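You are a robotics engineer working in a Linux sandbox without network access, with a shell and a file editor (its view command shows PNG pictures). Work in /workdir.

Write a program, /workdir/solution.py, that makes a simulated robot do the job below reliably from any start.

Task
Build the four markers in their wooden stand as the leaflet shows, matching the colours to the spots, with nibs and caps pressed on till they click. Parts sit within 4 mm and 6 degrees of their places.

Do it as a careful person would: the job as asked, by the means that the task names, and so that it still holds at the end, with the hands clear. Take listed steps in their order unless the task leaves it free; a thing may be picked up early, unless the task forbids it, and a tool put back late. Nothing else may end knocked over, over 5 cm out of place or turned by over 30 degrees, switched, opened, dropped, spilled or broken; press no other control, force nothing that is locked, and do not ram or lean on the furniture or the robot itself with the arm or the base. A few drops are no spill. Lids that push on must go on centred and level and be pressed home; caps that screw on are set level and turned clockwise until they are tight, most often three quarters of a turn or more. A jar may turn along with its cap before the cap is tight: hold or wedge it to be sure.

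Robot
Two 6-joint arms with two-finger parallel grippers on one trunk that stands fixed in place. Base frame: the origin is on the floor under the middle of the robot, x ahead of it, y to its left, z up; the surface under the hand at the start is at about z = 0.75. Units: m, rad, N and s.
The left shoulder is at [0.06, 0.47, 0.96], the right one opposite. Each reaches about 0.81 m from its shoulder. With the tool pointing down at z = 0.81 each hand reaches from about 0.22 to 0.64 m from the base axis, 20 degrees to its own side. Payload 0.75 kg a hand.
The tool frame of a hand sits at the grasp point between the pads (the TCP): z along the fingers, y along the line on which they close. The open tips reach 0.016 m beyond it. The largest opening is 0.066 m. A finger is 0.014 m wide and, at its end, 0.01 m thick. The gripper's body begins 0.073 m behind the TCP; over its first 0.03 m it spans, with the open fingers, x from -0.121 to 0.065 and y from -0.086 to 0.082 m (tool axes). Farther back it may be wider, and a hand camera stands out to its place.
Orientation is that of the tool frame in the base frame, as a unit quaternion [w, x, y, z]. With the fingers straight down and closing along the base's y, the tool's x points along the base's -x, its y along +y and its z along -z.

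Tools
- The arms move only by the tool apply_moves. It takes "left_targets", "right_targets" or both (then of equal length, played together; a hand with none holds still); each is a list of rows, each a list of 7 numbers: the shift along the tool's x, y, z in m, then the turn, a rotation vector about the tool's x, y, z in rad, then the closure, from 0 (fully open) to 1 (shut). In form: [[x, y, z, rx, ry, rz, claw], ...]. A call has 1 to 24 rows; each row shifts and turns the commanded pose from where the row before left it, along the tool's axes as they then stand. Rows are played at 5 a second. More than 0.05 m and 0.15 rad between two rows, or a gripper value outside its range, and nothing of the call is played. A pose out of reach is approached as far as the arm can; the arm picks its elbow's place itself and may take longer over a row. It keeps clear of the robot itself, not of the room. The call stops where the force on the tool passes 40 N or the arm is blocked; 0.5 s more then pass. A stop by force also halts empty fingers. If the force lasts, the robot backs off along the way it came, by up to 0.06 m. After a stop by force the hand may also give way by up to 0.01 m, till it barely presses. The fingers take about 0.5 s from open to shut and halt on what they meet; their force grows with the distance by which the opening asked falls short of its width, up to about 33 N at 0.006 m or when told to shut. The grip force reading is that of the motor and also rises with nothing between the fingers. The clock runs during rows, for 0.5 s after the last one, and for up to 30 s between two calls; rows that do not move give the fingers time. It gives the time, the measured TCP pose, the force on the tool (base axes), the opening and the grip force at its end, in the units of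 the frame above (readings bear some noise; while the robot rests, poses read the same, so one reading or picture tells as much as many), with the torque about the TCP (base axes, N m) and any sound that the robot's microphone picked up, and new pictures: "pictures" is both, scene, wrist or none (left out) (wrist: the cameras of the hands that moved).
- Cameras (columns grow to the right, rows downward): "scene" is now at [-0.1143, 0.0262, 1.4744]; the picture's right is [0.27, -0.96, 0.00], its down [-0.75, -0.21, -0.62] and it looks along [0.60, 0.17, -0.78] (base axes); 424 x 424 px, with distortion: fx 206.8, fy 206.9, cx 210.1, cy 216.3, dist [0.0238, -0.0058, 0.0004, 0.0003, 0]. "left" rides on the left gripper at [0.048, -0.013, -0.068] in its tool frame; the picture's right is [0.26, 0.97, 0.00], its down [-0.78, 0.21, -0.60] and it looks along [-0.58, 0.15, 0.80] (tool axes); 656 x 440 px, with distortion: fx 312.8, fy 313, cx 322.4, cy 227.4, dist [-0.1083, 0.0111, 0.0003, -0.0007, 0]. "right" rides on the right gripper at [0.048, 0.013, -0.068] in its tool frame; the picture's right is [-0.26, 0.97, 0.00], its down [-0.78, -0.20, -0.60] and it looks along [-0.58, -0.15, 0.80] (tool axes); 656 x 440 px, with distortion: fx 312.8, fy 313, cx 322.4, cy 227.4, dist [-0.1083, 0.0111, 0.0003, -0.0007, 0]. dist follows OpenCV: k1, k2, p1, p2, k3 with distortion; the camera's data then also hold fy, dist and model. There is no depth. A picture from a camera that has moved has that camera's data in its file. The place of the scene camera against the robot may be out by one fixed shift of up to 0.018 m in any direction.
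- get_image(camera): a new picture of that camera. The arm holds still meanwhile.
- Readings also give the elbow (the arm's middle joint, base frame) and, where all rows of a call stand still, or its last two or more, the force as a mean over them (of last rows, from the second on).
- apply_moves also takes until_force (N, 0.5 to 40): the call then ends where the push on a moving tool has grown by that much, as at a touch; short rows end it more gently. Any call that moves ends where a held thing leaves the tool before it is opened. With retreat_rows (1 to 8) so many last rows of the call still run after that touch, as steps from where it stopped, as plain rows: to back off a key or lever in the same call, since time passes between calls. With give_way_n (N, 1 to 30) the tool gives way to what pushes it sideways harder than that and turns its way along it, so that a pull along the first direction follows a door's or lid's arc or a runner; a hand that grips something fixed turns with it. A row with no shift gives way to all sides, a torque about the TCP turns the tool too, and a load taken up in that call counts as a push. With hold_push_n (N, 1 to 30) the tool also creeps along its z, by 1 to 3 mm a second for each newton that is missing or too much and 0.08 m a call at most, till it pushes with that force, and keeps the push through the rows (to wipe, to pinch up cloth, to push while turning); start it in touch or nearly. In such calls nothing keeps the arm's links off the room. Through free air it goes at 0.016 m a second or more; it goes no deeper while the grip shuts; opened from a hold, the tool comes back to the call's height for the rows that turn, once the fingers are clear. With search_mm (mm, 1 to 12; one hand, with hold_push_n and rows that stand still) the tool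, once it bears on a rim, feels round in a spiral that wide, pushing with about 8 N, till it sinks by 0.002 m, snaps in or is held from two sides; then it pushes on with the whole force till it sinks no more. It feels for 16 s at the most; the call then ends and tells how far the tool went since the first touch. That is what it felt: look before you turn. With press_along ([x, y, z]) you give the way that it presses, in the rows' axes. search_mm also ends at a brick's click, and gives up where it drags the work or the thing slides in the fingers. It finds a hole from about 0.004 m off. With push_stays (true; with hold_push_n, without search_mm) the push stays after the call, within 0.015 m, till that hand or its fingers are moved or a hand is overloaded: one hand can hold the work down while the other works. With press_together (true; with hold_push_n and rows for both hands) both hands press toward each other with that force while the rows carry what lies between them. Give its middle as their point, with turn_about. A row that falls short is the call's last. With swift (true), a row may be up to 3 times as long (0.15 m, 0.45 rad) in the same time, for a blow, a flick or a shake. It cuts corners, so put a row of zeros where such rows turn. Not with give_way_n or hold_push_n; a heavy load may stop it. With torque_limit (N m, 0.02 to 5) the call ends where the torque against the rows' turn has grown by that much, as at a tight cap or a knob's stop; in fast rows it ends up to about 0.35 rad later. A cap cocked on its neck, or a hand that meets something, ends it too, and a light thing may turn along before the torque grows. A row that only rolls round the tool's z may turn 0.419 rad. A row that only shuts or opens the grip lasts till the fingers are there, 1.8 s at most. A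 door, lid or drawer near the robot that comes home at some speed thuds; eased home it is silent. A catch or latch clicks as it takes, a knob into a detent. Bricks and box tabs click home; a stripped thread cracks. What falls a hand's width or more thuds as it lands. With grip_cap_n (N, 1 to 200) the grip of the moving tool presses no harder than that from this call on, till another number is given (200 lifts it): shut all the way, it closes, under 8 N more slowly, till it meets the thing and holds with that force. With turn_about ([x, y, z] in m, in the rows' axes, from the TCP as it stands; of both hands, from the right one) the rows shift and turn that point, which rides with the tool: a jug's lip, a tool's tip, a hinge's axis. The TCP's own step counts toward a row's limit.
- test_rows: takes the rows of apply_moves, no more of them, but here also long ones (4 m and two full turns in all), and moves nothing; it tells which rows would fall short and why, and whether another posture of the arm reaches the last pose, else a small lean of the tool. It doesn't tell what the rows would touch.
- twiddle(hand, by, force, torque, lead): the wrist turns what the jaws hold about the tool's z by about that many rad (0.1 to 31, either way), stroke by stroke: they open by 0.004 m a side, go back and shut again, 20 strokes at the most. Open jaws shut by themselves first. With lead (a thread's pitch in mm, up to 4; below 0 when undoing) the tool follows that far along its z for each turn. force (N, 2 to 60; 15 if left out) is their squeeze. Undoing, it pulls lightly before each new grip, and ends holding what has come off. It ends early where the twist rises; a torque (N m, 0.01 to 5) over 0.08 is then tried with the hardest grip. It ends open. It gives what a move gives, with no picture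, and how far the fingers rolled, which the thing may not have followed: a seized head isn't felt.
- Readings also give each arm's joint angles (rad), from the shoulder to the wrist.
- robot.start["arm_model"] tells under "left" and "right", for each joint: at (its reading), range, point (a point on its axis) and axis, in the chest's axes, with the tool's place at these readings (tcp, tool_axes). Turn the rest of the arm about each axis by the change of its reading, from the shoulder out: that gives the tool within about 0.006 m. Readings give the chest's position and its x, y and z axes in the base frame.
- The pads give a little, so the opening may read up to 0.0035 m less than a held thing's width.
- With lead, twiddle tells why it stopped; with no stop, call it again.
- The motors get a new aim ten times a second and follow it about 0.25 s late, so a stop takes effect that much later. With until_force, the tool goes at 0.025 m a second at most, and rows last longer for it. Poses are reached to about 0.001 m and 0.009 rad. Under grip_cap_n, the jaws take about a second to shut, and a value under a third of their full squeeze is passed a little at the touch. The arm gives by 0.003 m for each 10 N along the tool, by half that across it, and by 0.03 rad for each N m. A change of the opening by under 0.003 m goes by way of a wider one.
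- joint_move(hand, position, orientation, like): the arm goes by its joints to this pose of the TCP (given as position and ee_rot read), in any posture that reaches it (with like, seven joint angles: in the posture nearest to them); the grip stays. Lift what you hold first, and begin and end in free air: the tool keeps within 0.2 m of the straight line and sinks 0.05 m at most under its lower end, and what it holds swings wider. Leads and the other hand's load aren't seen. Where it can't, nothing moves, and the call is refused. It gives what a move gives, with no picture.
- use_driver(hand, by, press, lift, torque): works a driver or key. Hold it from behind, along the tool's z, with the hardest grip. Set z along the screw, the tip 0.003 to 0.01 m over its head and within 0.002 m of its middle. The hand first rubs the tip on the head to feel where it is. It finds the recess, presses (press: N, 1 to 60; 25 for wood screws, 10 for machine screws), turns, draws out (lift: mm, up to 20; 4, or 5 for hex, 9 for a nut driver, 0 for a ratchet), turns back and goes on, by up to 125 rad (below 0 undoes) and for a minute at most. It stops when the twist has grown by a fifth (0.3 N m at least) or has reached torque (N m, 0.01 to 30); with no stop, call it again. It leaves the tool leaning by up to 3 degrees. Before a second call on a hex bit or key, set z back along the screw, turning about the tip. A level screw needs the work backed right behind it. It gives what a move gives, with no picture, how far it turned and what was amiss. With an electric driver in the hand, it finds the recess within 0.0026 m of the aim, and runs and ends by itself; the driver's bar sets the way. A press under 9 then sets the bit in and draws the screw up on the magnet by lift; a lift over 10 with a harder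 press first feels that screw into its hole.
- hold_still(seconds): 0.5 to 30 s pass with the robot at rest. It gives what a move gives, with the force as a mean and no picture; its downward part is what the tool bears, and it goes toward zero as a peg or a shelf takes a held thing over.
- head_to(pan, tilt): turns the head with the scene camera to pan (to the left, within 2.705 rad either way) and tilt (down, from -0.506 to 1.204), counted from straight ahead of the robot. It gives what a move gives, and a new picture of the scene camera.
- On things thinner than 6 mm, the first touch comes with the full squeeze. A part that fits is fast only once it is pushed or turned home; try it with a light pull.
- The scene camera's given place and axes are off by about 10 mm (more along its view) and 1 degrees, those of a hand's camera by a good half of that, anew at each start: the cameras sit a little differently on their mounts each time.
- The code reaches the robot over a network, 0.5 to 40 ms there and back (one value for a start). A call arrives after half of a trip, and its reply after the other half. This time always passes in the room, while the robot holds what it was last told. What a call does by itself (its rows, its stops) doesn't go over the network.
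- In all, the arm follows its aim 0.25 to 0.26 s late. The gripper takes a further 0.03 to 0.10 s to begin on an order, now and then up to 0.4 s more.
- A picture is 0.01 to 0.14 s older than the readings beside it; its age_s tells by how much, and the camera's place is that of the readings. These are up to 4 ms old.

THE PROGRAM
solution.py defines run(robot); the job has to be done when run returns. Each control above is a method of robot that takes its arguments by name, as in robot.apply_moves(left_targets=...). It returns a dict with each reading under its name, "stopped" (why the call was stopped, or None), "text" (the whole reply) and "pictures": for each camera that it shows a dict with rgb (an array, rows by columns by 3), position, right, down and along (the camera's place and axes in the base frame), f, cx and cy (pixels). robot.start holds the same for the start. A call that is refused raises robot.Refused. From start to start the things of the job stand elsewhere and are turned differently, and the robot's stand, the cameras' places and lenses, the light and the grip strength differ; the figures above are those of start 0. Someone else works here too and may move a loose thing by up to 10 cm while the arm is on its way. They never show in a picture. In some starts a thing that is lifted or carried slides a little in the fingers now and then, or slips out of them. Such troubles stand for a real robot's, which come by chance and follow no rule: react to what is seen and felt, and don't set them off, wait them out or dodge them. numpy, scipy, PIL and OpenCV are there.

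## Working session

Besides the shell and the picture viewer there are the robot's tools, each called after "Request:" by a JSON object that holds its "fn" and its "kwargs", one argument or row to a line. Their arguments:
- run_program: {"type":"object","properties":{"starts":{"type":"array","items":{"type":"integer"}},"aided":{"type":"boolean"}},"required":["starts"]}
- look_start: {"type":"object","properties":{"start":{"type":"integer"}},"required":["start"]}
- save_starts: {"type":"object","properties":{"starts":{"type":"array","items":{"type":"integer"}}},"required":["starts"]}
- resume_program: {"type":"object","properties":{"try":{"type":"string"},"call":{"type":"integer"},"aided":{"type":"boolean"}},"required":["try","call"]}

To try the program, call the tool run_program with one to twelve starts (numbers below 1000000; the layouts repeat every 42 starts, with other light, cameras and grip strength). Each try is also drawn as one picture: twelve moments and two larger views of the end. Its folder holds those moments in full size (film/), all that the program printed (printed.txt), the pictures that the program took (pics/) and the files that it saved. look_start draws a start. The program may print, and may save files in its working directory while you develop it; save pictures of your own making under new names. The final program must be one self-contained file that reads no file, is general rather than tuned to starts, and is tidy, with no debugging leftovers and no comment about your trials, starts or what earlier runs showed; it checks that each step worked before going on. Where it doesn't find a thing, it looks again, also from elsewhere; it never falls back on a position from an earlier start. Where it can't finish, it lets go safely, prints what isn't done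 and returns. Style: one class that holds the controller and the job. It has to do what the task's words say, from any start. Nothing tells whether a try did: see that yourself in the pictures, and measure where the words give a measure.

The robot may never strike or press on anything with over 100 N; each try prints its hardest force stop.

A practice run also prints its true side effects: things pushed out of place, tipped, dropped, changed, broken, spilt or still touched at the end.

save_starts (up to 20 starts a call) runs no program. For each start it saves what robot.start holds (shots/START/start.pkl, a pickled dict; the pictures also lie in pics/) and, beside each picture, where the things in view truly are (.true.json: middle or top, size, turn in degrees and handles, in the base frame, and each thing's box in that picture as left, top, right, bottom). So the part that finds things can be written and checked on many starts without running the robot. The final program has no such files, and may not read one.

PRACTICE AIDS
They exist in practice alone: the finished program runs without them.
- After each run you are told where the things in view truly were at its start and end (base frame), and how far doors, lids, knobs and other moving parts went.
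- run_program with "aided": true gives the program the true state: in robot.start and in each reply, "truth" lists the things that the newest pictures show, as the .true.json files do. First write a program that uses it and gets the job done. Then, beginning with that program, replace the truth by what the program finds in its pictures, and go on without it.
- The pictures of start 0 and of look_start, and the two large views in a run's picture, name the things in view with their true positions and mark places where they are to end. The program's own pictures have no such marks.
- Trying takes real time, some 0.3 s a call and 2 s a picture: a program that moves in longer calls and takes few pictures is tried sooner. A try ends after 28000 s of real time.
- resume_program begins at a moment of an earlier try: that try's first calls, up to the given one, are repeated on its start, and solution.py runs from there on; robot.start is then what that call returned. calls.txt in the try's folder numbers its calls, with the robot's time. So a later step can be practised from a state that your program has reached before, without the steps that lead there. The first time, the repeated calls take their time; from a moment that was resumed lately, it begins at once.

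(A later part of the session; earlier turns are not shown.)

```bash
cd /workdir; cat src/a_head.py src/b_filter.py
```

```text
"""Builds the four markers of the kit in their wooden stand.

One Kalman filter holds the errors of both arms and their cameras and the pose of every thing of
the kit. It is fed by fitting the outlines of the things to the pictures of the hand cameras.
The arms are steered joint by joint, allowing for their sag and play.
"""
import math
from contextlib import suppress
from functools import cache
from itertools import islice, permutations, product
from types import SimpleNamespace

import cv2
import numpy as np
from numpy.linalg import inv, norm, solve
from scipy.spatial.distance import cdist
from scipy.spatial.transform import Rotation

MM, DEG = 1e-3, np.pi / 180
TABLE = 0.75
UP = np.array([0.0, 0.0, 1.0])


class Record(SimpleNamespace):
    """Named values; records are the same only if they are one and the same."""
    __eq__, __ne__, __hash__ = object.__eq__, object.__ne__, object.__hash__


# ---------------------------------------------------------------------------------- rigid motions


def turn(vector):
    """The rotation matrix of a rotation vector."""
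    angle = math.hypot(*vector)
    x, y, z = (float(part) / (angle or 1) for part in vector)
    s, c = math.sin(angle), math.cos(angle)
    k = 1 - c
    return np.array([[c + k * x * x, k * x * y - s * z, k * x * z + s * y],
                     [k * x * y + s * z, c + k * y * y, k * y * z - s * x],
                     [k * x * z - s * y, k * y * z + s * x, c + k * z * z]])


def pose(position=(0, 0, 0), axes=np.eye(3)):
    T = np.zeros((4, 4))
    T[:3, :3], T[:3, 3], T[3, 3] = axes, position, 1
    return T


def motion(step):
    """The pose made by a shift and a rotation vector."""
    return pose(step[:3], turn(step[3:]))


def step_between(A, B):
    """Shift and rotation vector from pose A to pose B, in the axes of A."""
    T = inv(A) @ B
    return np.r_[T[:3, 3], Rotation.from_matrix(T[:3, :3]).as_rotvec()]


def shifted(A, B):
    """Whether two poses differ by more than a plan allows for."""
    step = step_between(A, B)
    return norm(step[:3]) > 8 * MM or norm(step[3:]) > 7 * DEG


def upright(position=(0, 0, 0), yaw=0.0):
    return pose(position, turn(UP * yaw))


def raised(T, height):
    return pose(UP * height) @ T


def yaw_of(T):
    return np.arctan2(T[1, 0] - T[0, 1], T[0, 0] + T[1, 1])


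def apply(T, points):
    """Points in the base of one pose, or of each of a stack of poses."""
    moved = np.asarray(points) @ np.swapaxes(T[..., :3, :3], -1, -2)
    return moved + (T[:3, 3] if T.ndim == 2 else T[..., None, :3, 3])


def adjoint(T):
    R = T[:3, :3]
    return np.block([[R, np.cross(T[:3, 3], R.T).T], [np.zeros((3, 3)), R]])


def tool_axes(yaw, tilt):
    """Fingers down, swung forward by tilt with the camera below them, then turned by yaw."""
    return turn(UP * yaw) @ turn([0, np.pi - tilt, 0])


def ramp(x, zero, one):
    return np.clip((x - zero) / (one - zero), 0, 1)


# --------------------------------------------------------------------------------------- the arms

SHOULDER = {"left": np.array([0.06, 0.47, 0.96]), "right": np.array([0.06, -0.47, 0.96])}
PARKED = {"left": pose([0.3, 0.56, 1.06], tool_axes(0.3, 0.2)),
          "right": pose([0.3, -0.56, 1.06], tool_axes(-0.3, 0.2))}
JOINT_SIGNS = {"left": np.array([-1, 1, 1, -1, 1, -1]), "right": np.ones(6)}
CAMERA_MOUNT = {"left": [0.0474, -0.0127, -0.0682, -0.5438, -0.4179, 1.2641],
                "right": [0.0474, 0.0127, -0.0682, -0.4481, -0.5825, 1.7593]}
JOINT_RANGE = np.array([[-3.05, -1.81, 0.035, -3.05, -1.83, -3.05],
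                        [3.05, 1.22, 3.1, 3.05, 2.19, 3.05]])
JOINT_AXES = np.eye(3)[[2, 1, 1, 2, 1, 2]]
JOINT_LEVERS = np.array([0.81, 0.81, 0.5, 0.2, 0.2, 0])
UPPER_ARM, FOREARM, HAND = np.array([0.06, 0, 0.3]), 0.3, 0.1997
FULL_OPENING, ARM_BERTH, LEAST_BEND, WRIST_BEND = 66 * MM, 25 * MM, 0.35, 0.25
DRIFT = np.array([1.2, 1.2, 1.5, 2, 2, 2]) * 1e-3


def chain(side, q):
    """The tool's pose, each joint's axis and a point on it, and the weight's lever about it."""
    R, place, axes, points = np.eye(3), SHOULDER[side], [], []
    for axis, angle, link in zip(JOINT_AXES, q, (0 * UP, UPPER_ARM, FOREARM * UP, 0 * UP, 0 * UP, HAND * UP)):
        R = R @ turn(axis * angle)
        axes.append(R @ axis)
        points.append(place)
        place = place + R @ link
    axes, points = np.array(axes), np.array(points)
    masses = ((1.2, points[2], 2), (1.0, points[3], 3), (0.9, place - 0.1 * R[:, 2] - 0.01 * R[:, 0], 6))
    levers = sum(kg * (at - points) * (np.arange(6) < joints)[:, None] for kg, at, joints in masses)
    load = levers[:, 0] * axes[:, 1] - levers[:, 1] * axes[:, 0]
    return Record(T=pose(place, R), axes=axes, points=points, load=load)


def joints_for(side, T, near=np.zeros(6)):
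    """The joint angles for tool poses, in the wrist posture closest to near; NaN out of reach."""
    x, y, z = np.moveaxis(T[..., :3, 3] - HAND * T[..., :3, 2] - SHOULDER[side], -1, 0)
    upper, kink = norm(UPPER_ARM), np.arctan2(UPPER_ARM[0], UPPER_ARM[2])
    cosine = (x * x + y * y + z * z - upper ** 2 - FOREARM ** 2) / (2 * upper * FOREARM)
    elbow, waist = np.arccos(np.where(abs(cosine) < 1, cosine, np.nan)), np.arctan2(y, x)
    lean = np.arctan2(np.hypot(x, y), z) - np.arctan2(FOREARM * np.sin(elbow), upper + FOREARM * cosine)
    sin, cos, sin0, cos0 = np.sin(lean + elbow), np.cos(lean + elbow), np.sin(waist), np.cos(waist)
    forearm = np.stack([cos * cos0, cos * sin0, -sin, -sin0, cos0, 0 * sin, sin * cos0, sin * sin0, cos], -1)
    M = np.moveaxis(forearm.reshape(*T.shape[:-2], 3, 3) @ T[..., :3, :3], (-2, -1), (0, 1))
    one, other = (np.stack([waist, lean - kink, elbow + kink, np.arctan2(s * M[1, 2], s * M[0, 2]),
                            s * np.arccos(np.clip(M[2, 2], -1, 1)), np.arctan2(s * M[2, 1], -s * M[2, 0])], -1)
                  for s in (1, -1))
    return np.where((norm(one - near, axis=-1) <= norm(other - near, axis=-1))[..., None], one, other)


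def joints_along(side, start, end, near=np.zeros(6)):
    """The joint angles at end, after a straight shift from start that keeps the tool's axes."""
    for T in np.linspace(start, end, 6):
        near = joints_for(side, T, near)
    return near


def route(start, end):
    """Joint waypoints, none far from the last. The forearm rolls only while the wrist is bent."""
    def bent(q, sign):
        return np.r_[q[:4], sign * max(sign * q[4], WRIST_BEND), q[5]]

    last = np.copysign(1, end[4])
    first = last if abs(start[4]) < WRIST_BEND else np.sign(start[4])
    stops = [start, bent(start, first), bent(end, last), end]
    if first != last:
        middle = start + (end - start) * start[4] / (start[4] - end[4])
        stops[2:2] = [bent(middle, first), bent(middle, last)]
    return [q for a, b in zip(stops, stops[1:]) if abs(b - a).max() > 1e-6
            for q in np.linspace(a, b, 2 + int(abs(b - a).max() / 1.1))[1:]] or [end]


def gap_to_body(points):
    """Distances to the robot's deck and to the feet of its shoulders."""
    x, y, z = np.moveaxis(points, -1, 0)
    shoulder = np.hypot(x - SHOULDER["left"][0], abs(y) - SHOULDER["left"][1])
    return np.minimum(*(np.hypot(beside.clip(0), above.clip(0))
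                        for beside, above in ((x - 0.19, z - 0.84), (shoulder - 0.125, z - 0.9))))


def joint_lag(load, heading):
    """How far each joint comes to rest beyond its command: sag by weight, less friction."""
    sag = np.array([0, 1.5, 0, 0, -1, 0]) + np.array([0, 22, 8, 100, 75, 0]) * load
    friction = np.array([2.7, 7.5, 5.5, 4, 4, 5.5]) + np.array([0, 12, 3.5, 25, 25, 0]) * abs(load)
    return (sag - heading * friction) * 1e-3


# ----------------------------------------------------------------------------------------- shapes

ORANGE, PURPLE, GREEN, BLUE, VIVID, WOOD, DARK, WHITE, OWN, SHADE = range(10)
COLOUR_NAMES = ("orange", "purple", "green", "blue")
AROUND = np.array([[np.cos(a), np.sin(a)] for a in (np.arange(32) + 0.5) * np.pi / 16])


def ring(z, half_x, half_y=None, corner=None):
    """A rounded rectangle at height z, or a circle."""
    half_y, corner = half_y or half_x, corner or half_x
    outline = np.sign(AROUND) * [half_x - corner, half_y - corner] + 1.002 * corner * AROUND
    return np.c_[outline, np.full(len(AROUND), z)]


def edge_samples(start, end, normals, colours):
    """Rows of point, direction, the normals and colours of the faces on both sides, and length."""
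    length = norm(end - start)
    count = int(np.ceil(length / (3 * MM)))
    return [[*(start + (k + 0.5) / count * (end - start)), *(end - start) / length,
             *normals[0], *normals[1], *colours, length / count] for k in range(count)]


def loft(*levels):
    """A shape through outlines in mm, each given with the colour of the faces above it."""
    V = np.array([outline for outline, _ in levels], float) * MM
    colours = [levels[0][1]] + [colour for _, colour in levels]
    before = np.roll(V, 1, axis=1)
    sides = np.cross((V - before)[1:] + (V - before)[:-1], np.diff(V + before, axis=0))
    sides /= norm(sides, axis=2, keepdims=True)
    flat = np.tile(UP, (1, V.shape[1], 1))
    N = np.concatenate([-flat, sides, flat])
    edges, solids = [], []
    for k, outline in enumerate(V):
        height = V[k + 1, 0, 2] - outline[0, 2] if k + 1 < len(V) else 0
        for j, corner in enumerate(outline):
            edges += edge_samples(before[k, j], corner, N[k:k + 2, j], colours[k:k + 2])
            if height > 1.5 * MM:
                edges += edge_samples(V[k + 1, j], corner, N[k + 1, [j, (j + 1) % len(outline)]],
                                      2 * [colours[k + 1]])
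        if height > 2.5 * MM:
            walls = np.c_[sides[k], np.sum(sides[k] * outline, 1)][::1 if len(outline) < 8 else 2]
            solids.append(np.vstack([walls, [*UP, V[k + 1, 0, 2]], [*-UP, -outline[0, 2]]]))
    low, high = V.min((0, 1)), V.max((0, 1))
    return Record(edges=np.array(edges), solids=solids, middle=(low + high) / 2, radius=norm(high - low) / 2)


def wooden_block(half_x, half_y, height):
    """Its sides merge with their shadow, so only the outline of its top is fitted."""
    return loft((ring(0, half_x, half_y, 3.3), SHADE), (ring(height - 0.4, half_x, half_y, 3.3), WOOD),
                (ring(height, half_x - 0.4, half_y - 0.4, 2.9), WOOD))


def stand_shape():
    shape = wooden_block(110, 37.5, 36)
    square = np.array([[1, 1, 0], [1, -1, 0], [-1, -1, 0], [-1, 1, 0]]) * 10.5 * MM
    for places, rim, colours in ((SPOTS, ring(0.1, 8.95) * MM, (WOOD, VIVID)), (HOLES, square, (SHADE, WOOD))):
        for place, (start, end) in product(places, zip(np.roll(rim, 1, axis=0), rim)):
            shape.edges = np.vstack([shape.edges, edge_samples(place + start, place + end, (UP, UP), colours)])
    return shape


def finger_shape(sign):
    """A finger with its tip on y = 0; only the flanks near the tip are exact enough to be fitted."""
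    levels = []
    for z, back, front, inner, outer in FINGER_SECTIONS:
        corners = np.array([[front, inner, z], [front, outer, z], [back, outer, z], [back, inner, z]])
        levels.append(((corners * [1, sign, 1])[::sign], DARK))
    shape = loft(*levels)
    shape.edges = shape.edges[shape.edges[:, 2] > -18 * MM]
    return shape


def palm_shape():
    return loft((ring(-260, 38, 38, 10), DARK), (ring(-140, 38, 38, 10), DARK),
                (ring(-140, 95, 87, 60) - [27, 0, 0], DARK), (ring(-73, 95, 87, 60) - [27, 0, 0], DARK))


FINGER_SECTIONS = ((-68, -28, 30, 4, 26), (-48, -26, 32, 4.5, 26), (-34, -20, 17.5, 4.7, 23),
                   (-19, -14.0, 14.0, 3.25, 16.3), (15, -2.0, 7.9, 0, 1.5))
SPOTS = np.array([[x, -21.5, 36] for x in (-81, -27, 27, 81)]) * MM
HOLES = np.array([[x, 8, 36] for x in (-81, -27, 27, 81)]) * MM
RACK_TOP, TRAY_FLOOR, MAT_LENGTH = 24.7 * MM, 15 * MM, 0.72
RACK_COLUMNS = np.array([-75, -25, 25, 75]) * MM
RACK_ROWS = {"cap": (-60 * MM, 20 * MM), "nib": (0, 20 * MM), "cartridge": (60 * MM, 5 * MM)}
SHAPES = {
    "stand": stand_shape(),
    "rack": wooden_block(79.8, 94.8, RACK_TOP / MM),
    "leaflet": loft((ring(0, 2, 213, 1), WHITE), (ring(312, 2, 213, 1), WHITE)),
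    "barrel": loft((ring(0, 9.4, 9.4, 3.1), OWN), (ring(0.5, 9.9, 9.9, 3.6), OWN),
                   (ring(51.8, 9.9, 9.9, 3.6), WHITE), (ring(66, 9.9, 9.9, 3.6), OWN),
                   (ring(79.8, 9.9, 9.9, 3.6), OWN), (ring(79.8, 7.35), OWN), (ring(87, 7.35), OWN),
                   (ring(88, 6.35), OWN)),
    "cartridge": loft((ring(0, 3), OWN), (ring(1.9, 4.9), OWN), (ring(92.1, 4.9), OWN), (ring(94, 3), OWN)),
    "nib": loft((ring(0, 10.05), DARK), (ring(25.7, 10.05), DARK), (ring(25.7, 6.3), DARK), (ring(36, 6.3), DARK),
                (ring(44.2, 2.9), WHITE), (ring(49, 2.5), WHITE), (ring(54, 0.6), WHITE)),
    "cap": loft((ring(0, 9.9), OWN), (ring(36, 9.9), OWN), (ring(38, 7.9), OWN)),
}

LENGTH = {"barrel": 88 * MM, "cartridge": 94 * MM, "nib": 54 * MM, "cap": 38 * MM}
RADIUS = {"barrel": 10 * MM, "cartridge": 5 * MM, "nib": 10 * MM, "cap": 10 * MM}
COLOUR_BAND = {"barrel": 52 * MM, "cartridge": 94 * MM, "nib": 36 * MM, "cap": 38 * MM}


def probes(kind):
    """Points of a thing with the colour that they should show (weight > 0) or should not."""
    if kind == "stand":
        rows = [(*spot, VIVID, 4) for spot in SPOTS]
        rows += [(x * MM, y * MM, 36 * MM, WOOD, 1) for x in (-102, -54, 0, 54, 102) for y in (-25, 0, 25)]
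        rows += [(x * MM, y * MM, 0, WOOD, -1) for x, y in product((-130, 0, 130), (-60, 0, 60)) if x or y]
    elif kind == "leaflet":
        rows = [(0, y * MM, z * MM, WHITE, 1) for y in range(-200, 201, 40) for z in (14, 24)]
        rows += [(0, y * MM, z * MM, WHITE, -1) for y in range(-200, 201, 40) for z in (-4, -14)]
        rows += [(0, sign * y * MM, z * MM, WHITE, weight) for sign in (-1, 1) for z in (20, 60)
                 for y, weight in ((180, 1), (205, 1), (222, -1), (245, -1))]
    elif kind == "rack":
        rows = [(RACK_ROWS[part][0], y, z * MM, colour, 3) for y in RACK_COLUMNS for part, z, colour in
                (("cap", 48, VIVID), ("nib", 42, DARK), ("cartridge", 65, VIVID))]
        rows += [(x * MM, y * MM, 25 * MM, WOOD, 1) for x in (-70, -30, 30) for y in (-50, 0, 50)]
    else:
        band, wide = COLOUR_BAND[kind], RADIUS[kind] + 7 * MM
        rows = [(0, 0, z, OWN, 2) for z in np.linspace(0.12, 0.88, 5) * band]
        rows += [(x, 0, z, OWN, -1) for x in (-wide, wide) for z in (0.2 * band, 0.8 * band)]
        rows += {"barrel": [(0, 0, 59 * MM, WHITE, 2), (0, 0, 75 * MM, OWN, 2)],
                 "nib": [(0, 0, 48 * MM, WHITE, 2)]}.get(kind, [])
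    return np.array(rows)


def laid(kind, middle, yaw):
    """The pose of a part that lies with its middle at a point."""
    return upright(middle, yaw) @ motion([0, 0, 0, np.pi / 2, 0, 0]) @ pose(-LENGTH[kind] / 2 * UP)


def top_of(part):
    return max(apply(part.T, [0 * UP, LENGTH[part.kind] * UP])[:, 2]) + RADIUS[part.kind] * (abs(part.T[2, 2]) < 0.5)


def rides_on(frame, other):
< truncated lines 320-485 >
...p]
    for edges, thing in zip(members, group):
        edges.points = apply(inv(group[0].T) @ thing.T, edges.points)
    return Record(**{key: np.concatenate([vars(edges)[key] for edges in members]) for key in vars(members[0])})


def find_edges(view, edges, reach):
    """Adds, for each outline point, the four best steps of colour across it within reach pixels."""
    offsets = np.arange(-reach - 3, reach + 3.1, 0.5)
    across = edges.pixels[:, None] + offsets[:, None] * edges.normals[:, None]
    along = (edges.normals[:, ::-1] * [1, -1])[:, None]
    profile = sum(sample(view.image, across + k * along) for k in (-1, 0, 1)) / 3
    slope = norm(profile[:, 2:] - profile[:, :-2], axis=2)
    fit = np.zeros(across.shape[:2])
    for colour in set(edges.colours):
        fit[edges.colours == colour] = sample(view.maps[colour], across[edges.colours == colour])
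    before, peak, after = slope[:, 4:-6], slope[:, 5:-5], slope[:, 6:-4]
    bright = profile.max(2) + 0.01
    alike = np.where(edges.colours[:, None] == WOOD, ramp(bright[:, 10:-2] / bright[:, 2:-10], 0.75, 0.92), 1)
    score = (((peak >= before) & (peak > after)) * peak ** 2 / (peak ** 2 + 0.04 ** 2)
             * (0.03 + 0.97 * fit[:, 2:-10]) * (1 - 0.85 * fit[:, 10:-2] * alike))
    where = offsets[6:-6] + np.clip(0.25 * (before - after) / np.minimum(before - 2 * peak + after, -1e-9), -1, 1)
    best = np.argsort(-score, axis=1)[:, :4]
    edges.found, edges.score = np.take_along_axis(where, best, 1), np.take_along_axis(score, best, 1)


def edge_errors(view, seen, edges, blur):
    """Distance to the found edges, its weight, and its change with a step of the thing."""
    points = apply(seen, edges.points)
    pixels = project(view, points)
    gain = np.stack([np.sum((project(view, points + 1e-5 * axis) - pixels) * edges.normals, 1) * 1e5
                     for axis in seen[:3, :3].T], 1)
    errors = edges.found - np.sum((pixels - edges.pixels) * edges.normals, 1)[:, None]
    weights = edges.score * np.exp(-0.5 * (errors / blur) ** 2)
    total = weights.sum(1)
    return (np.sum(weights * errors, 1) / (total + 1e-9), total / (total + 0.1),
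            np.c_[gain, np.cross(edges.points, gain)])


GOOD_FIT, SURE_FIT = 0.5, 0.62


def spread(shift, tilt, lift=None, spin=None):
    """Standard deviations of a pose, from mm and degrees."""
    return np.r_[np.array([shift, shift, shift if lift is None else lift]) * MM,
                 np.array([tilt, tilt, tilt if spin is None else spin]) * DEG]


# How exactly parts sit in their seats.
IN_RACK, IN_STAND, ON_BARREL = spread(0.4, 0.6, 0.1, 0), spread(0.4, 0.15, 0.3, 1), spread(0.2, 0.1, 0.4, 0)

# Ways to hold a part: tilt of the fingers against its axis in degrees, then height on the part and
# distance beyond the TCP in mm.
GRIPS = {
    "barrel": [*product((60, 70, 80, 90), (46, 58, 69), [8]), *product((20, 35, 50), [69], [2]), (115, 46, 8)],
    "cartridge": [*product((15, 25, 35, 45, 55), (70, 84), [2]), *product((60, 75, 90, 115), [66], [13])],
    "nib": [*product((15, 25, 35, 45, 55), [23], [2]), *product((60, 75, 90, 115), [17], [8])],
    "cap": [*product((15, 25, 35, 45, 55), [25], [2]), *product((60, 75, 90, 115), [22], [8])],
}
# How much wider than a part the fingers may open, and what that costs a plan.
FINGER_ROOM = ((16 * MM, 0), (10 * MM, 0.15), (7 * MM, 0.33), (4 * MM, 3))
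# How high in mm over its seat a part may be let go, once the seat guides it.
DROPS = {"barrel": (0, 8, 16), "cartridge": (18, 28, 42), "nib": (0,), "cap": (0,)}
PRESSED = ("nib", "cap")
LIFT = {"barrel": 45 * MM, "cartridge": 30 * MM, "nib": 25 * MM, "cap": 25 * MM}
# Heights in mm of each part's lower end: in a finished marker, where it meets a tight fit on its way
# there, and where it first meets anything.
SEATS = {"barrel": (8, 36, 36), "cartridge": (8, 88, 88), "nib": (80, 88, 102), "cap": (105.7, 134, 134)}
NO_PLAN = Record(merit=-np.inf)


def best_of(plans):
    return max([NO_PLAN, *plans], key=lambda plan: plan.merit)


class Setback(Exception):
    """A step that did not work out."""


class MarkerBuilder:
    """Sees the kit, steers both arms and builds the markers."""

    def __init__(self, robot):
        self.robot, self.reply, self.clicked = robot, robot.start, False
        self.setbacks, self.dice = (Setback, robot.Refused), np.random.default_rng(0)
        self.forget()

    def forget(self):
        """Starts with no knowledge but the last readings."""
        self.state, self.covariance = np.zeros(0), np.zeros((0, 0))
        self.frames, self.parts, self.calibrated, self.caution = [], [], False, 1
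        self.mat = self.stand = self.rack = self.tray = self.leaflet = self.hole_colours = None
        self.arms = [self.add_arm(side) for side in SHOULDER]
        self.read(self.reply)
        for arm in self.arms:
            arm.command = self.command_for(arm, arm.q)

    # ---------------------------------------------------------------------------------- the filter

    def add_slots(self, deviations):
        """Adds unknowns to the filter and returns their places in its state."""
        slots = len(self.state) + np.arange(len(deviations))
        self.state = np.pad(self.state, (0, len(slots)))
        self.covariance = np.pad(self.covariance, (0, len(slots)))
        self.covariance[slots, slots] = np.square(deviations)
        return slots

    def add_frame(self, kind, parent, base, deviations, shape=None, colour=VIVID):
        """Adds a rigid thing whose pose on its parent is base, give or take the deviations."""
        frame = Record(kind=kind, parent=parent, base=base, slots=self.add_slots(deviations), T=None,
                       shape=shape, colour=colour, lost=False, seen=None)
        self.frames.append(frame)
        return frame

    def add_arm(self, side):
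        """Adds an arm with unknown joint errors, its camera and its hand."""
        arm = Record(kind="arm", side=side, parent=None, shape=None, held=None, T=None, q=np.zeros(6),
                     command=None, heading=np.zeros(6), trim=np.zeros((2, 6)), opening=FULL_OPENING, width=0,
                     offsets=self.add_slots([0.02, 0.015, 0.015, 0.04, 0.04, 0.06]),
                     flex=self.add_slots([0, 0.006, 0.012, 0.05, 0.05, 0]), drift=self.add_slots(DRIFT))
        self.frames.append(arm)
        arm.camera = self.add_frame("camera", arm, motion(CAMERA_MOUNT[side]), spread(3.6, 0.3, 6, 0.4))
        arm.fingers = [self.add_frame("finger", arm, pose(), spread(0.15, 0.1), finger_shape(sign), DARK)
                       for sign in (1, -1)]
        arm.palm = self.add_frame("palm", arm, pose(), np.zeros(6), palm_shape())
        return arm

    def joint_error(self, arm, load):
        """True joint angles less their readings."""
        return self.state[arm.offsets] + self.state[arm.flex] * load + self.state[arm.drift]

    def refresh(self):
        """Works out every frame's pose T in the base frame."""
        def locate(frame):
            if frame.T is None:
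                step = self.state[frame.slots]
                frame.T = frame.base @ motion(step) if step.any() else frame.base.copy()
                if frame.parent:
                    frame.T = locate(frame.parent) @ frame.T
            return frame.T

        for frame in self.frames:
            frame.T = None
        for arm in self.arms:
            arm.chain = chain(arm.side, arm.q + self.joint_error(arm, arm.load))
            arm.T = arm.chain.T
        for frame in self.frames:
            locate(frame)

    def sensitivity(self, frame):
        """The twist of a frame, about the base's origin, for each entry of the state."""
        if frame is None:
            return np.zeros((6, len(self.state)))
        J = self.sensitivity(frame.parent)
        if frame.kind == "arm":
            screws = np.c_[np.cross(frame.chain.points, frame.chain.axes), frame.chain.axes].T
            J[:, frame.offsets], J[:, frame.drift], J[:, frame.flex] = screws, screws, screws * frame.load
        else:
            J[:, frame.slots] = adjoint(frame.T)
        return J

    def relative_sensitivity(self, frame, other):
        return adjoint(inv(frame.T)) @ (self.sensitivity(frame) - self.sensitivity(other))

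    def absorb(self, H, information):
        """Shrinks the covariance by a measurement that the state has already followed."""
        PH = self.covariance @ H.T
        self.covariance -= PH @ solve(np.eye(len(H)) + information @ H @ PH, information) @ PH.T
        self.covariance = (self.covariance + self.covariance.T) / 2
        for frame in self.frames:
            if frame.kind != "arm":
                frame.base = frame.base @ motion(self.state[frame.slots])
                self.state[frame.slots] = 0

    def loosen(self, thing, deviations, about=None):
        """Allows for a thing having moved, along and about its own axes or those of a given pose."""
        M = deviations * (np.eye(6) if about is None else adjoint(inv(thing.T) @ about))
        self.covariance[np.ix_(thing.slots, thing.slots)] += M @ M.T

    def put(self, thing, parent, base, deviations):
        """Forgets where a thing was and sets it anew on a parent frame; deviations in the base's axes."""
        thing.parent, thing.base, thing.lost = parent, base, False
        self.covariance[thing.slots, :] = self.covariance[:, thing.slots] = 0
        self.refresh()
        self.loosen(thing, deviations, pose(thing.T[:3, 3]))

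    def read(self, reply):
        """Takes in the readings; the errors that no model explains fade as a joint travels."""
        self.reply = reply
        self.clicked |= any(word in str(reply.get("heard")) for word in ("snap", "click"))
        for arm in self.arms:
            q = np.delete(reply[arm.side + "_joint angles"], 2) * JOINT_SIGNS[arm.side]
            kept = np.exp(-abs(q - arm.q) / 0.3 - 0.1 * (abs(q - arm.q) > 1e-3))
            self.state[arm.drift] *= kept
            self.covariance[arm.drift, :] *= kept[:, None]
            self.covariance[:, arm.drift] *= kept
            self.covariance[arm.drift, arm.drift] += (1 - kept ** 2) * DRIFT ** 2
            width = reply[arm.side + "_width"]
            for finger, sign in zip(arm.fingers, (1, -1)):
                finger.base[1, 3] += sign * (width - arm.width) / 2
            arm.q, arm.load, arm.width = q, chain(arm.side, q).load, width
        self.refresh()

    # -------------------------------------------------------------------------------------- seeing

    def solids(self):
        return [frame for frame in self.frames if frame.shape and not frame.lost]

    def doubt(self, thing, camera):
        """The standard deviation, across the line of sight, of where a camera expects a thing."""
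        H, sight = self.relative_sensitivity(thing, camera)[:3], (inv(thing.T) @ camera.T)[:3, 3]
        H = np.cross(sight / norm(sight), H.T).T
        return np.sqrt(np.linalg.eigvalsh(H @ self.covariance @ H.T)[-1])

    def wrong_colours(self, view, screens):
        """How many more of the spots and barrels show a wrong colour than their own.

        The stand's outline alone also fits a hole off.
        """
        points, colours = list(apply(self.stand.T, SPOTS + MM * UP)), list(self.hole_colours)
        for barrel in self.parts[:4]:
            if barrel.parent is self.stand:
                toward = (view.camera.T[:3, 3] - barrel.T[:3, 3]) * [1, 1, 0]
                points.append(apply(barrel.T, 46 * MM * UP) + 13 * MM * toward / norm(toward))
                colours.append(barrel.colour)
        own, vivid, wood = (self.colour_at(view, np.array(points), shown, screens) for shown in (colours, VIVID, WOOD))
        return max(np.sum((own < 0.3) & (np.maximum(vivid, wood) > 0.7)) - np.sum(own > 0.3), 0)

    def buried(self, part, poses):
        """For each pose, whether a part would be half inside something else."""
        return self.clearance(np.r_[part.shape.middle, 0.6 * RADIUS[part.kind]][None], poses, [part]) < 0

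    def match(self, view, thing, least=GOOD_FIT, guess=None):
        """Fits a thing's outline to a picture, from a guessed pose if given, and keeps a good fit.

        Returns the share of the outline that was found, or None if too little of it is in view.
        """
        camera, before = view.camera, self.state.copy()
        screens = [solid for solid in self.solids() if solid is not camera.parent.palm]
        blur, share = None, None
        if guess is not None:
            H = self.relative_sensitivity(thing, camera)
            PH = self.covariance @ H.T
            self.state = before + PH @ solve(H @ PH + np.diag(spread(1, 1) ** 2), step_between(thing.T, guess))
            self.refresh()
            blur = 20
        while blur is None or blur > 0.8:
            # Up to the last round, the parts that a thing bears help to hold it on course.
            borne = [part for part in self.parts if part.parent is thing and (blur or 0) > 1.6]
            edges = group_edges(view, camera.T, [thing, *borne], screens)
            if edges.length.sum() < 40:
                share = None
                break
            H = self.relative_sensitivity(thing, camera)
            PH = self.covariance @ H.T
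            S = H @ PH
            if blur is None:
                edges.found = edges.score = np.zeros((len(edges.points), 1))
                J = edge_errors(view, inv(camera.T) @ thing.T, edges, 1)[2]
                blur = np.clip(3 * np.sqrt(np.percentile(np.sum(J @ S * J, 1), 98)), 3, 26)
                continue
            blur = max(blur / 2, 0.8)
            find_edges(view, edges, int(2.5 * blur) + 2)
            for _ in range(3):
                error, weight, J = edge_errors(view, inv(camera.T) @ thing.T, edges, blur)
                share = np.average(weight, weights=edges.length)
                weight = weight * np.minimum(edges.length / 6, 1) / blur ** 2
                # The outline may look wider or narrower as a whole, and no model is exact.
                common = J.T @ weight / (weight.sum() + 1 / 0.25 ** 2)
                A = J.T @ (J * weight[:, None]) - np.outer(common, J.T @ weight)
                b = J.T @ (weight * error) - common * (weight @ error)
                damping = inv(np.eye(6) + A * spread(0.1, 0.05) ** 2)
                A, b = damping @ A, damping @ b
                dual = solve(np.eye(6) + A @ S, b + A @ H @ (self.state - before))
                self.state = before + PH @ dual
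                self.refresh()
        loose = thing in self.parts and thing.parent is None
        if share is not None and (dual @ S @ dual > 30 or loose and self.buried(thing, thing.T)):
            share = 0.0
        if share and thing is self.stand and self.hole_colours:
            share /= 2 ** self.wrong_colours(view, screens)
        if share is not None and share >= least:
            self.absorb(H, A)
        else:
            self.state = before
            self.refresh()
        return share
```

```bash
cd /workdir; sed -n 318,490p src/a_head.py
```

```text
def rides_on(frame, other):
    return frame is other or frame is not None and rides_on(frame.parent, other)


def name_of(thing):
    return f"{COLOUR_NAMES[thing.colour]} {thing.kind}" if thing.colour < VIVID else thing.kind


def make_seat(parent, base, hole=None, gate=0, entry=0, drops=(0,)):
    """A place for a part. Over it lie: a tight fit at gate, a first touch at entry, heights to let go."""
    return Record(parent=parent, base=base, hole=hole, gate=gate, entry=entry, drops=drops)


def seat_pose(seat):
    return seat.parent.T @ seat.base if seat.parent else seat.base


def part_balls(kind):
    radius = RADIUS[kind]
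    return np.array([(0, 0, z, radius) for z in np.linspace(radius, LENGTH[kind] - radius, 7)])


@cache
def gripper_balls(side, opening):
    """Balls (x, y, z, radius) in the tool's frame that cover the hand and the pinch between the fingers' roots."""
    sections, balls = np.array(FINGER_SECTIONS, float), []
    for z in (13, 8, 3, -3, -10, -19, -30, -42, -55):
        back, front, inner, outer = (np.interp(z, sections[:, 0], sections[:, k]) for k in range(1, 5))
        radius = max(3, (outer - inner) / 2)
        balls += [(x, sign * (opening / MM / 2 + inner + radius), z, radius)
                  for x in (back + radius, (back + front) / 2, front - radius) for sign in (1, -1, 0)[:2 + (z < -25)]]
    camera_y = -14 if side == "left" else 14
    balls += [(52, camera_y, -76, 16), (32, camera_y, -84, 10)]
    balls += [(x, y, -93, 20) for x in (-8, 8) for y in range(-66, 67, 22)]
    balls += [(x, y, -116, 19) for x in (-104, -86) for y in (-8, 8)] + [(-55, 0, -118, 18)]
    balls += [(0, 0, z, 36) for z in (-130, -165, -200)]
    return np.array(balls) * MM


# --------------------------------------------------------------------------------------- pictures

FINGER_TINT, LEAST_PATCH = np.array([1.03, 1, 0.96]), 15


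def make_view(picture):
    """A picture with its lens."""
    image = cv2.GaussianBlur(picture["rgb"].astype(np.float32) / 255, (0, 0), 0.6)
    lens = np.array([[picture["f"], 0, picture["cx"]], [0, picture["fy"], picture["cy"]], [0, 0, 1]])
    return Record(image=image, lens=lens, dist=np.array(picture["dist"], float))


def without_cast(image):
    """Takes a hand camera's colour cast out, by the dark grey fingers in the lower half of its picture."""
    lower = cv2.blur(image[len(image) // 2:], (5, 5)).reshape(-1, 3)
    grey = lower[lower.sum(1) <= np.percentile(lower.sum(1), 30)].mean(0)
    gains = FINGER_TINT * grey[1] / grey
    clipped = ramp(image, 0.94, 1)
    return np.minimum(image * np.maximum(gains, clipped + (1 - clipped) * gains), 1).astype(np.float32)


def colour_maps(image):
    """For each colour, how well each pixel of a hand camera's picture fits it."""
    hue, sat, val = cv2.split(cv2.cvtColor(without_cast(image), cv2.COLOR_RGB2HSV))

    def near(centre, width):
        return ramp(abs((hue - centre + 180) % 360 - 180), width + 8, width) * ramp(val, 0.08, 0.16)

    # The mat is a paler blue than the blue parts. Bright light washes all colours out, and glossy
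    # sides take on the mat's hue.
    bluish = (near(208, 16) > 0.5) & (sat > 0.08) & (val > 0.45)
    mat = np.median(sat[bluish]) if bluish.sum() > 8000 else 0.25
    rich = sat + 0.08 * ramp(val, 0.9, 1)
    shaded = 0.4 * near(270, 65) * ramp(val, 0.5, 0.4)
    sheen = 0.7 * near(140, 35) * ramp(sat, 0.14, 0.22) * ramp(val, 0.72, 0.64)
    redder = np.clip(27 + 5 * ramp(val, 0.98, 1) - hue, -9, 6) / 60
    maps = [near(20, 13) * ramp(rich + redder, 0.45, 0.55),
            np.maximum(near(297, 36) * ramp(rich, 0.2, 0.3), shaded),
            np.maximum(near(96, 24) * ramp(rich, 0.3, 0.42), sheen),
            np.maximum(near(219, 14) * ramp(sat, mat + 0.08, mat + 0.18), shaded)]
    maps += [np.max(maps, 0), near(40, 20) * ramp(rich, 0.08, 0.16) * ramp(sat, 0.65, 0.55),
             ramp(val, 0.62, 0.45) * ramp(sat * val, 0.18, 0.11), ramp(sat, 0.35, 0.18) * ramp(val, 0.35, 0.5)]
    return np.array(maps, np.float32)


def project(view, points):
    """Pixels of points given in the camera's axes."""
    x, y = np.moveaxis(points[..., :2] / np.maximum(points[..., 2:], MM), -1, 0)
    r2 = np.minimum(x * x + y * y, 3.5)
    k1, k2, p1, p2, k3 = view.dist
    gain = 1 + r2 * (k1 + r2 * (k2 + r2 * k3))
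    bent = np.stack([x * gain + 2 * p1 * x * y + p2 * (r2 + 2 * x * x),
                     y * gain + 2 * p2 * x * y + p1 * (r2 + 2 * y * y)], -1)
    return bent * np.diag(view.lens)[:2] + view.lens[:2, 2]


def in_picture(view, pixels):
    return np.all((pixels > 4) & (pixels < np.array(view.image.shape[1::-1]) - 5), axis=-1)


def on_level(view, eye, pixels, z):
    """Where the rays of the pixels from the camera pose eye meet the height z."""
    flat = cv2.undistortPoints(np.array(pixels, float).reshape(-1, 1, 2), view.lens, view.dist)[:, 0]
    rays = np.c_[flat, np.ones(len(flat))] @ eye[:3, :3].T
    return eye[:3, 3] + rays * ((z - eye[2, 3]) / np.minimum(rays[:, 2:], -0.01))


def sample(image, pixels):
    return cv2.remap(image, pixels.astype(np.float32), None, cv2.INTER_LINEAR, borderMode=cv2.BORDER_REPLICATE)


def blobs(view, colour):
    """The pixels of each patch of a colour. Dark ones are worn down, to part them from shadows."""
    patches = []
    for wear in (2, 5) if colour == DARK else [0]:
        mask = cv2.erode((view.maps[colour] > 0.5).astype(np.uint8), None, iterations=wear)
        _, labels, stats, _ = cv2.connectedComponentsWithStats(mask)
        for label, (x, y, width, height, area) in enumerate(stats):
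            if label and area >= LEAST_PATCH:
                patches.append(np.argwhere(labels[y:y + height, x:x + width] == label)[:, ::-1] + [x, y])
    return patches


def hidden(eye, points, things):
    """Which points the things hide from the place eye."""
    covered = np.zeros(len(points), bool)
    rays = points - eye
    for thing in things:
        middle = apply(thing.T, thing.shape.middle) - eye
        along = np.clip(rays @ middle / np.sum(rays * rays, 1), 0, 1)
        close = np.flatnonzero(~covered & (norm(along[:, None] * rays - middle, axis=1) < thing.shape.radius))
        if not len(close):
            continue
        start, ways = (eye - thing.T[:3, 3]) @ thing.T[:3, :3], rays[close] @ thing.T[:3, :3]
        for walls in thing.shape.solids:
            rate = ways @ walls[:, :3].T + 1e-12
            reach = (walls[:, 3] - 0.4 * MM - walls[:, :3] @ start) / rate
            enter = np.where(rate < 0, reach, 0).max(1, initial=0)
            covered[close] |= enter < np.where(rate > 0, reach, 1).min(1, initial=1)
    return covered


def visible_edges(view, eye, thing, things):
    """The outline of a thing as the camera at pose eye should see it."""
    E, seen = thing.shape.edges, inv(eye) @ thing.T
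    sight = inv(seen)[:3, 3] - E[:, :3]
    sight /= norm(sight, axis=1, keepdims=True)
    first, second = np.sum(sight * E[:, 6:9], 1), np.sum(sight * E[:, 9:12], 1)
    rim = (first > 0) != (second > 0)
    border = (first > 0.1) & (second > 0.1) & (E[:, 12] != E[:, 13])
    flipped = np.where(rim, second > 0, np.isin(E[:, 13], (OWN, VIVID)) | np.isin(E[:, 12], (WHITE, SHADE)))
    colours = np.where(flipped, E[:, 13], E[:, 12]).astype(int)
    keep = np.flatnonzero((rim | border) & (colours != SHADE))
    points = apply(seen, E[keep, :3])
    keep = keep[(points[:, 2] > 0.5 * norm(points[:, :2], axis=1)) & in_picture(view, project(view, points))]
    keep = keep[~hidden(eye[:3, 3], apply(thing.T, E[keep, :3]), things)]
    E, flipped, colours = E[keep], flipped[keep], colours[keep]
    pixels = project(view, apply(seen, E[:, :3]))
    tangents = (project(view, apply(seen, E[:, :3] + 1e-4 * E[:, 3:6])) - pixels) * 1e4
    scale = norm(tangents, axis=1) + 1e-9
    return Record(points=E[:, :3], pixels=pixels, length=scale * E[:, 14],
                  normals=tangents[:, ::-1] * [1, -1] * (np.where(flipped, -1, 1) / scale)[:, None],
                  colours=np.where(colours == OWN, thing.colour, colours))


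def group_edges(view, eye, group, things):
    """The outlines of several things as one, in the axes of the first."""
    members = [visible_edges(view, eye, thing, things) for thing in group]
    for edges, thing in zip(members, group):
        edges.points = apply(inv(group[0].T) @ thing.T, edges.points)
    return Record(**{key: np.concatenate([vars(edges)[key] for edges in members]) for key in vars(members[0])})
```

```bash
cd /workdir; cat src/c_see.py
```

```text
    def picture(self, arm):
        view = make_view(self.robot.get_image(camera=arm.side)["pictures"][arm.side])
        view.camera, view.maps = arm.camera, colour_maps(view.image)
        return view

    def unsettle(self, thing, shift, angle):
        """Allows for a slide and a turn on the table, or between the pads, by mm and degrees."""
        if thing.parent in self.arms:
            self.loosen(thing, np.array([shift * MM, 0, shift * MM, 0, angle * DEG, 0]), thing.parent.T)
        else:
            self.loosen(thing, spread(shift, 0, 0, angle), pose(thing.T[:3, 3]))

    def rematch(self, view, thing, least):
        """Like match, for a thing that may have slid a little or swung round between the pads."""
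        covariance, guess = self.covariance.copy(), None
        if thing.parent in self.arms:
            self.unsettle(thing, 6, 25)
            guess = max((thing.parent.T @ motion([0, 0, 0, 0, angle * DEG, 0]) @ thing.base
                         for angle in range(-45, 46, 15)), key=lambda T: self.match(view, thing, np.inf, T) or 0)
        else:
            self.unsettle(thing, 8, 8)
        if (self.match(view, thing, least, guess) or 0) >= least:
            return True
        self.covariance = covariance
        return False

    def follow(self, view, thing):
        """Corrects a thing by a picture. True if it is seen, False if it is not there, else None."""
        if norm(thing.T[:3, 3] - view.camera.T[:3, 3]) > 0.48 or self.doubt(thing, view.camera) > 7 * MM:
            return None
        enough = SURE_FIT if thing.parent in self.arms else GOOD_FIT
        share = self.match(view, thing, enough)
        if share is None or share >= enough:
            return share and True
        loose = thing is not self.rack and thing.parent in (None, *self.arms)
        if loose and self.rematch(view, thing, max(GOOD_FIT + 0.05, share + 0.15)):
            return True
        if share >= GOOD_FIT:
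            return bool(self.match(view, thing))
        return False if share < 0.3 else None

    def look(self, arm):
        """Takes a picture and corrects all that it shows. Each thing's seen tells the outcome."""
        view = self.picture(arm)
        for block in (self.rack, self.stand):
            block.seen = None if block.lost else self.follow(view, block)
            if block.lost or block.seen is False or self.doubt(block, arm.camera) > 7 * MM:
                block.seen = self.find(view, block) or block.seen
        for part in self.parts:
            part.seen = None if part.lost else self.follow(view, part)
            if part.seen is False and part.parent is None and self.calibrated:
                part.seen = self.find(view, part)
        view.eye = arm.camera.T
        return view

    def colour_at(self, view, points, colours, screens=()):
        """How well the places show the colours; not a number where fingers or screens hide them."""
        local = apply(inv(view.camera.T), points)
        pixels = project(view, local)
        shown = in_picture(view, pixels) & (local[..., 2] > 0)
        shown[shown] = ~hidden(view.camera.T[:3, 3], points[shown], [*view.camera.parent.fingers, *screens])
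        columns, rows = np.moveaxis(np.where(shown[..., None], pixels + 0.5, 0).astype(int), -1, 0)
        return np.where(shown, view.maps[colours, rows, columns], np.nan)

    def block_guesses(self, view, marks):
        """Poses of a block that put two of its marks on two coloured patches."""
        patches = [on_level(view, view.camera.T, patch, TABLE + marks[0, 2])
                   for colour in range(4) for patch in blobs(view, colour)]
        centres = [patch.mean(0) for patch in patches if np.ptp(patch, axis=0).max() < 0.06]
        for (a, b), (m, n) in product(permutations(centres, 2), zip(marks, marks[1:])):
            if abs(norm(b - a) / norm(n - m) - 1) < 0.13:
                T = upright(yaw=np.arctan2(*(b - a)[1::-1]) - np.arctan2(*(n - m)[1::-1]))
                yield pose((a + b) / 2 - apply(T, (m + n) / 2), T[:3, :3])

    def resting_point(self, view, patch, height):
        """The middle of a patch, if it lies at a height over the table or over a block on it."""
        for block in (self.stand, self.rack, self.tray):
            if block and not block.lost:
                point = on_level(view, view.camera.T, patch, TABLE + 2 * block.shape.middle[2] + height).mean(0)
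                if hidden(point + UP, point[None] - UP, [block])[0]:
                    return point
        return on_level(view, view.camera.T, patch, TABLE + height + (0 if self.tray else TRAY_FLOOR)).mean(0)

    def part_guesses(self, view, part):
        """Poses of a part, lying or standing, on each patch of its colour that no other part explains."""
        others = [other for other in self.parts if other.colour == part.colour and not (other.lost or other is part)]
        for patch in blobs(view, part.colour):
            patch = patch[~hidden(view.camera.T[:3, 3], on_level(view, view.camera.T, patch, TABLE), others)]
            if len(patch) < LEAST_PATCH:
                continue
            centre = self.resting_point(view, patch, RADIUS[part.kind])
            for yaw, share in product(np.arange(36) * 10 * DEG, (0.5, 0.2, 0.8)):
                yield laid(part.kind, centre, yaw) @ pose((LENGTH[part.kind] / 2 - share * COLOUR_BAND[part.kind]) * UP)
            facing = np.arctan2(*(centre - view.camera.T[:3, 3])[1::-1]) + 90 * DEG
            for height in np.linspace(0.3, 1, 8) * LENGTH[part.kind] if self.calibrated else ():
                foot = self.resting_point(view, patch, height) - height * UP
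                yield from (upright(foot, facing + yaw * DEG) for yaw in (-30, 0, 30))

    def marks_of(self, thing):
        """The probes of a thing in its own colours; for the stand also those of what it bears."""
        marks = probes(thing.kind)
        marks[marks[:, 3] == OWN, 3] = thing.colour
        if thing is self.stand and self.hole_colours:
            marks[:4, 3] = self.hole_colours
            for part in self.parts:
                if part.hole is not None and part.kind in ("barrel", "cap"):
                    point = apply(inv(thing.T) @ part.T, (36 if part.kind == "barrel" else 25) * MM * UP)
                    marks = np.vstack([marks, [*point, part.colour, 4]])
        return marks

    def stand_guesses(self, view):
        """Poses from pairs of spots, and those around the last pose at which the colours show best."""
        yield from self.block_guesses(view, SPOTS)
        if self.hole_colours:
            marks = self.marks_of(self.stand)
            marks = marks[marks[:, 3] < VIVID]
            shifts = np.array([pose([x, y, 0]) for x, y in product(np.arange(-120, 121, 6) * MM, repeat=2)])
            poses = np.vstack([shifts @ self.stand.T @ upright(yaw=yaw * DEG) for yaw in range(-44, 45, 4)])
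            fits = self.colour_at(view, apply(poses, marks[:, :3]), marks[:, 3].astype(int))
            yield from poses[np.argsort(-np.nansum(fits, 1))[:200]]

    def find(self, view, thing):
        """Searches a whole picture for a thing. It stays as it was if it is not found."""
        if thing.kind == "stand":
            guesses = self.stand_guesses(view)
        elif thing.kind == "rack":
            guesses = self.block_guesses(view, np.array([[RACK_ROWS["cap"][0], y, 45 * MM] for y in RACK_COLUMNS]))
        else:
            guesses = self.part_guesses(view, thing)
        guesses = np.array([T for T in guesses if self.within_kit(T[:3, 3])]).reshape(-1, 4, 4)
        sights = view.camera.T[:3, 3] - guesses[:, :3, 3]
        least_slope = 0.9 if thing.lost or thing in self.parts else 0.5
        guesses = guesses[sights[:, 2] > least_slope * norm(sights[:, :2], axis=1)]
        if thing in self.parts and self.calibrated:
            guesses = guesses[~self.buried(thing, guesses)]
        marks = self.marks_of(thing)
        points = apply(guesses, marks[:, :3])
        screens = [part for part in self.parts if not (part.lost or rides_on(part, thing))]
        fits = self.colour_at(view, points, marks[:, 3].astype(int), screens)
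        scores = np.nansum((2 * fits - 1) * marks[:, 4], 1) / abs(marks[:, 4]).sum()
        shown = np.isfinite(fits[:, marks[:, 4] > 0]).mean(1)
        if thing in self.parts:
            least_shown, least_score = 0.9, 0.5
        else:
            least_shown, least_score = (0.45, 0.3) if self.calibrated else (0.75, 0.5)
        likely = []
        for k in np.argsort(-scores):
            if scores[k] > least_score and shown[k] > least_shown and len(likely) < 8:
                likely += [k] * all(norm(points[k] - points[j], axis=1).max() > 12 * MM for j in likely)
        kept = thing.parent, thing.base, thing.lost, self.covariance.copy()

        def attempt(k, anew, keep):
            if anew:
                lying = spread(80, 12, 15, 20) if self.calibrated else spread(80, 1, 0.7, 20)
                deviations = lying if guesses[k][2, 2] < 0.5 else spread(80, 0.05, 0.2, 20)
                self.put(thing, None, guesses[k], deviations)
            least = 0.83 - 0.3 * scores[k]
            return (self.match(view, thing, least if keep else np.inf, guesses[k]) or 0) - least

        ways = [] if thing.lost or thing in self.parts else [False]
        for anew in ways + [True] * (not ways or thing is self.stand):
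            if likely and attempt(max(likely, key=lambda k: attempt(k, anew, False)), anew, True) >= 0:
                return True
        thing.parent, thing.base, thing.lost, self.covariance = kept
        self.refresh()
        return False

    def find_mat(self, picture):
        """The corners of the kit's pale blue mat, roughly: the bluest stretch of table in the head's picture."""
        view = make_view(picture)
        bright = view.image.max(2) > 0.7 * np.percentile(view.image.max(2), 85)
        red, green, blue = cv2.split(view.image / np.median(view.image[bright], 0))
        bluish = bright & (red < green) & (green < 1.02 * blue)
        blueness = cv2.erode(bluish * (1 - red / (blue + 1e-3)), np.ones((2, 2)))
        eye = pose(picture["position"], np.c_[picture["right"], picture["down"], picture["along"]])
        x, y = np.meshgrid(np.arange(200, 800, 5) * MM, np.arange(-800, 1000, 5) * MM)
        pixels = project(view, apply(inv(eye), np.dstack([x, y, np.full(x.shape, TABLE)])))
        blueness = sample(blueness, pixels) * in_picture(view, pixels)
        level = np.percentile(blueness, 96)
        if level < 0.04:
            raise Setback("the kit's mat was not found")
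        mat = blueness > 0.65 * level
        middle = max(y[:, 0], key=lambda middle: np.sum(abs(y[mat] - middle) < MAT_LENGTH / 2))
        mat &= abs(y - middle) < MAT_LENGTH / 2 + 0.03
        return np.percentile(np.c_[x[mat], y[mat]], [2, 98], axis=0)

    def within_kit(self, point):
        """Other kits lie to both sides, and the leaflet shows pictures of this one."""
        near_mat = np.all((point[:2] > self.mat[0] - 0.12) & (point[:2] < self.mat[1] + 0.06))
        return near_mat and (self.leaflet is None or apply(inv(self.leaflet.T), point)[0] < 0)

    def find_leaflet(self, views):
        """The leaflet leans behind the kit: a white board whose foot borders on mat or wood."""
        marks, best = probes("leaflet"), np.array([self.rack.T[0, 3] + 0.15, self.stand.T[1, 3], 0])
        for view in views:
            hsv = cv2.cvtColor(without_cast(view.image), cv2.COLOR_RGB2HSV)
            view.paper = (1 - 2 * ramp(hsv[..., 1], 0.08, 0.16)) * (hsv[..., 2] > 0.35)
        for step, counts in (([12 * MM, 30 * MM, 3 * DEG], (9, 7, 4)), ([3 * MM, 8 * MM, 0.8 * DEG], (4, 4, 4))):
            places = best + np.array(list(product(*(range(-n, n + 1) for n in counts)))) * step
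            poses = np.array([upright([x, y, TABLE], yaw) for x, y, yaw in places]) @ motion([0, 0, 0, 0, 0.53, 0])
            points, score = apply(poses, marks[:, :3]), 0
            for view in views:
                pixels = project(view, apply(inv(view.eye), points))
                score += (sample(view.paper, pixels) * in_picture(view, pixels)) @ marks[:, 4]
            best = places[np.argmax(score)]
        self.leaflet = self.add_frame("leaflet", None, poses[np.argmax(score)], np.zeros(6), SHAPES["leaflet"])
        self.refresh()

    def read_colours(self, view, places, needed=4):
        """Which of the four colours each of four groups of points shows, or None if too few are clear."""
        fits = np.nan_to_num([self.colour_at(view, places, colour) for colour in range(4)])
        order = max(permutations(range(4)), key=lambda order: fits[order, range(4)].sum())
        return order if np.sum(fits[order, range(4)].max(1) > 0.4) >= needed else None
```

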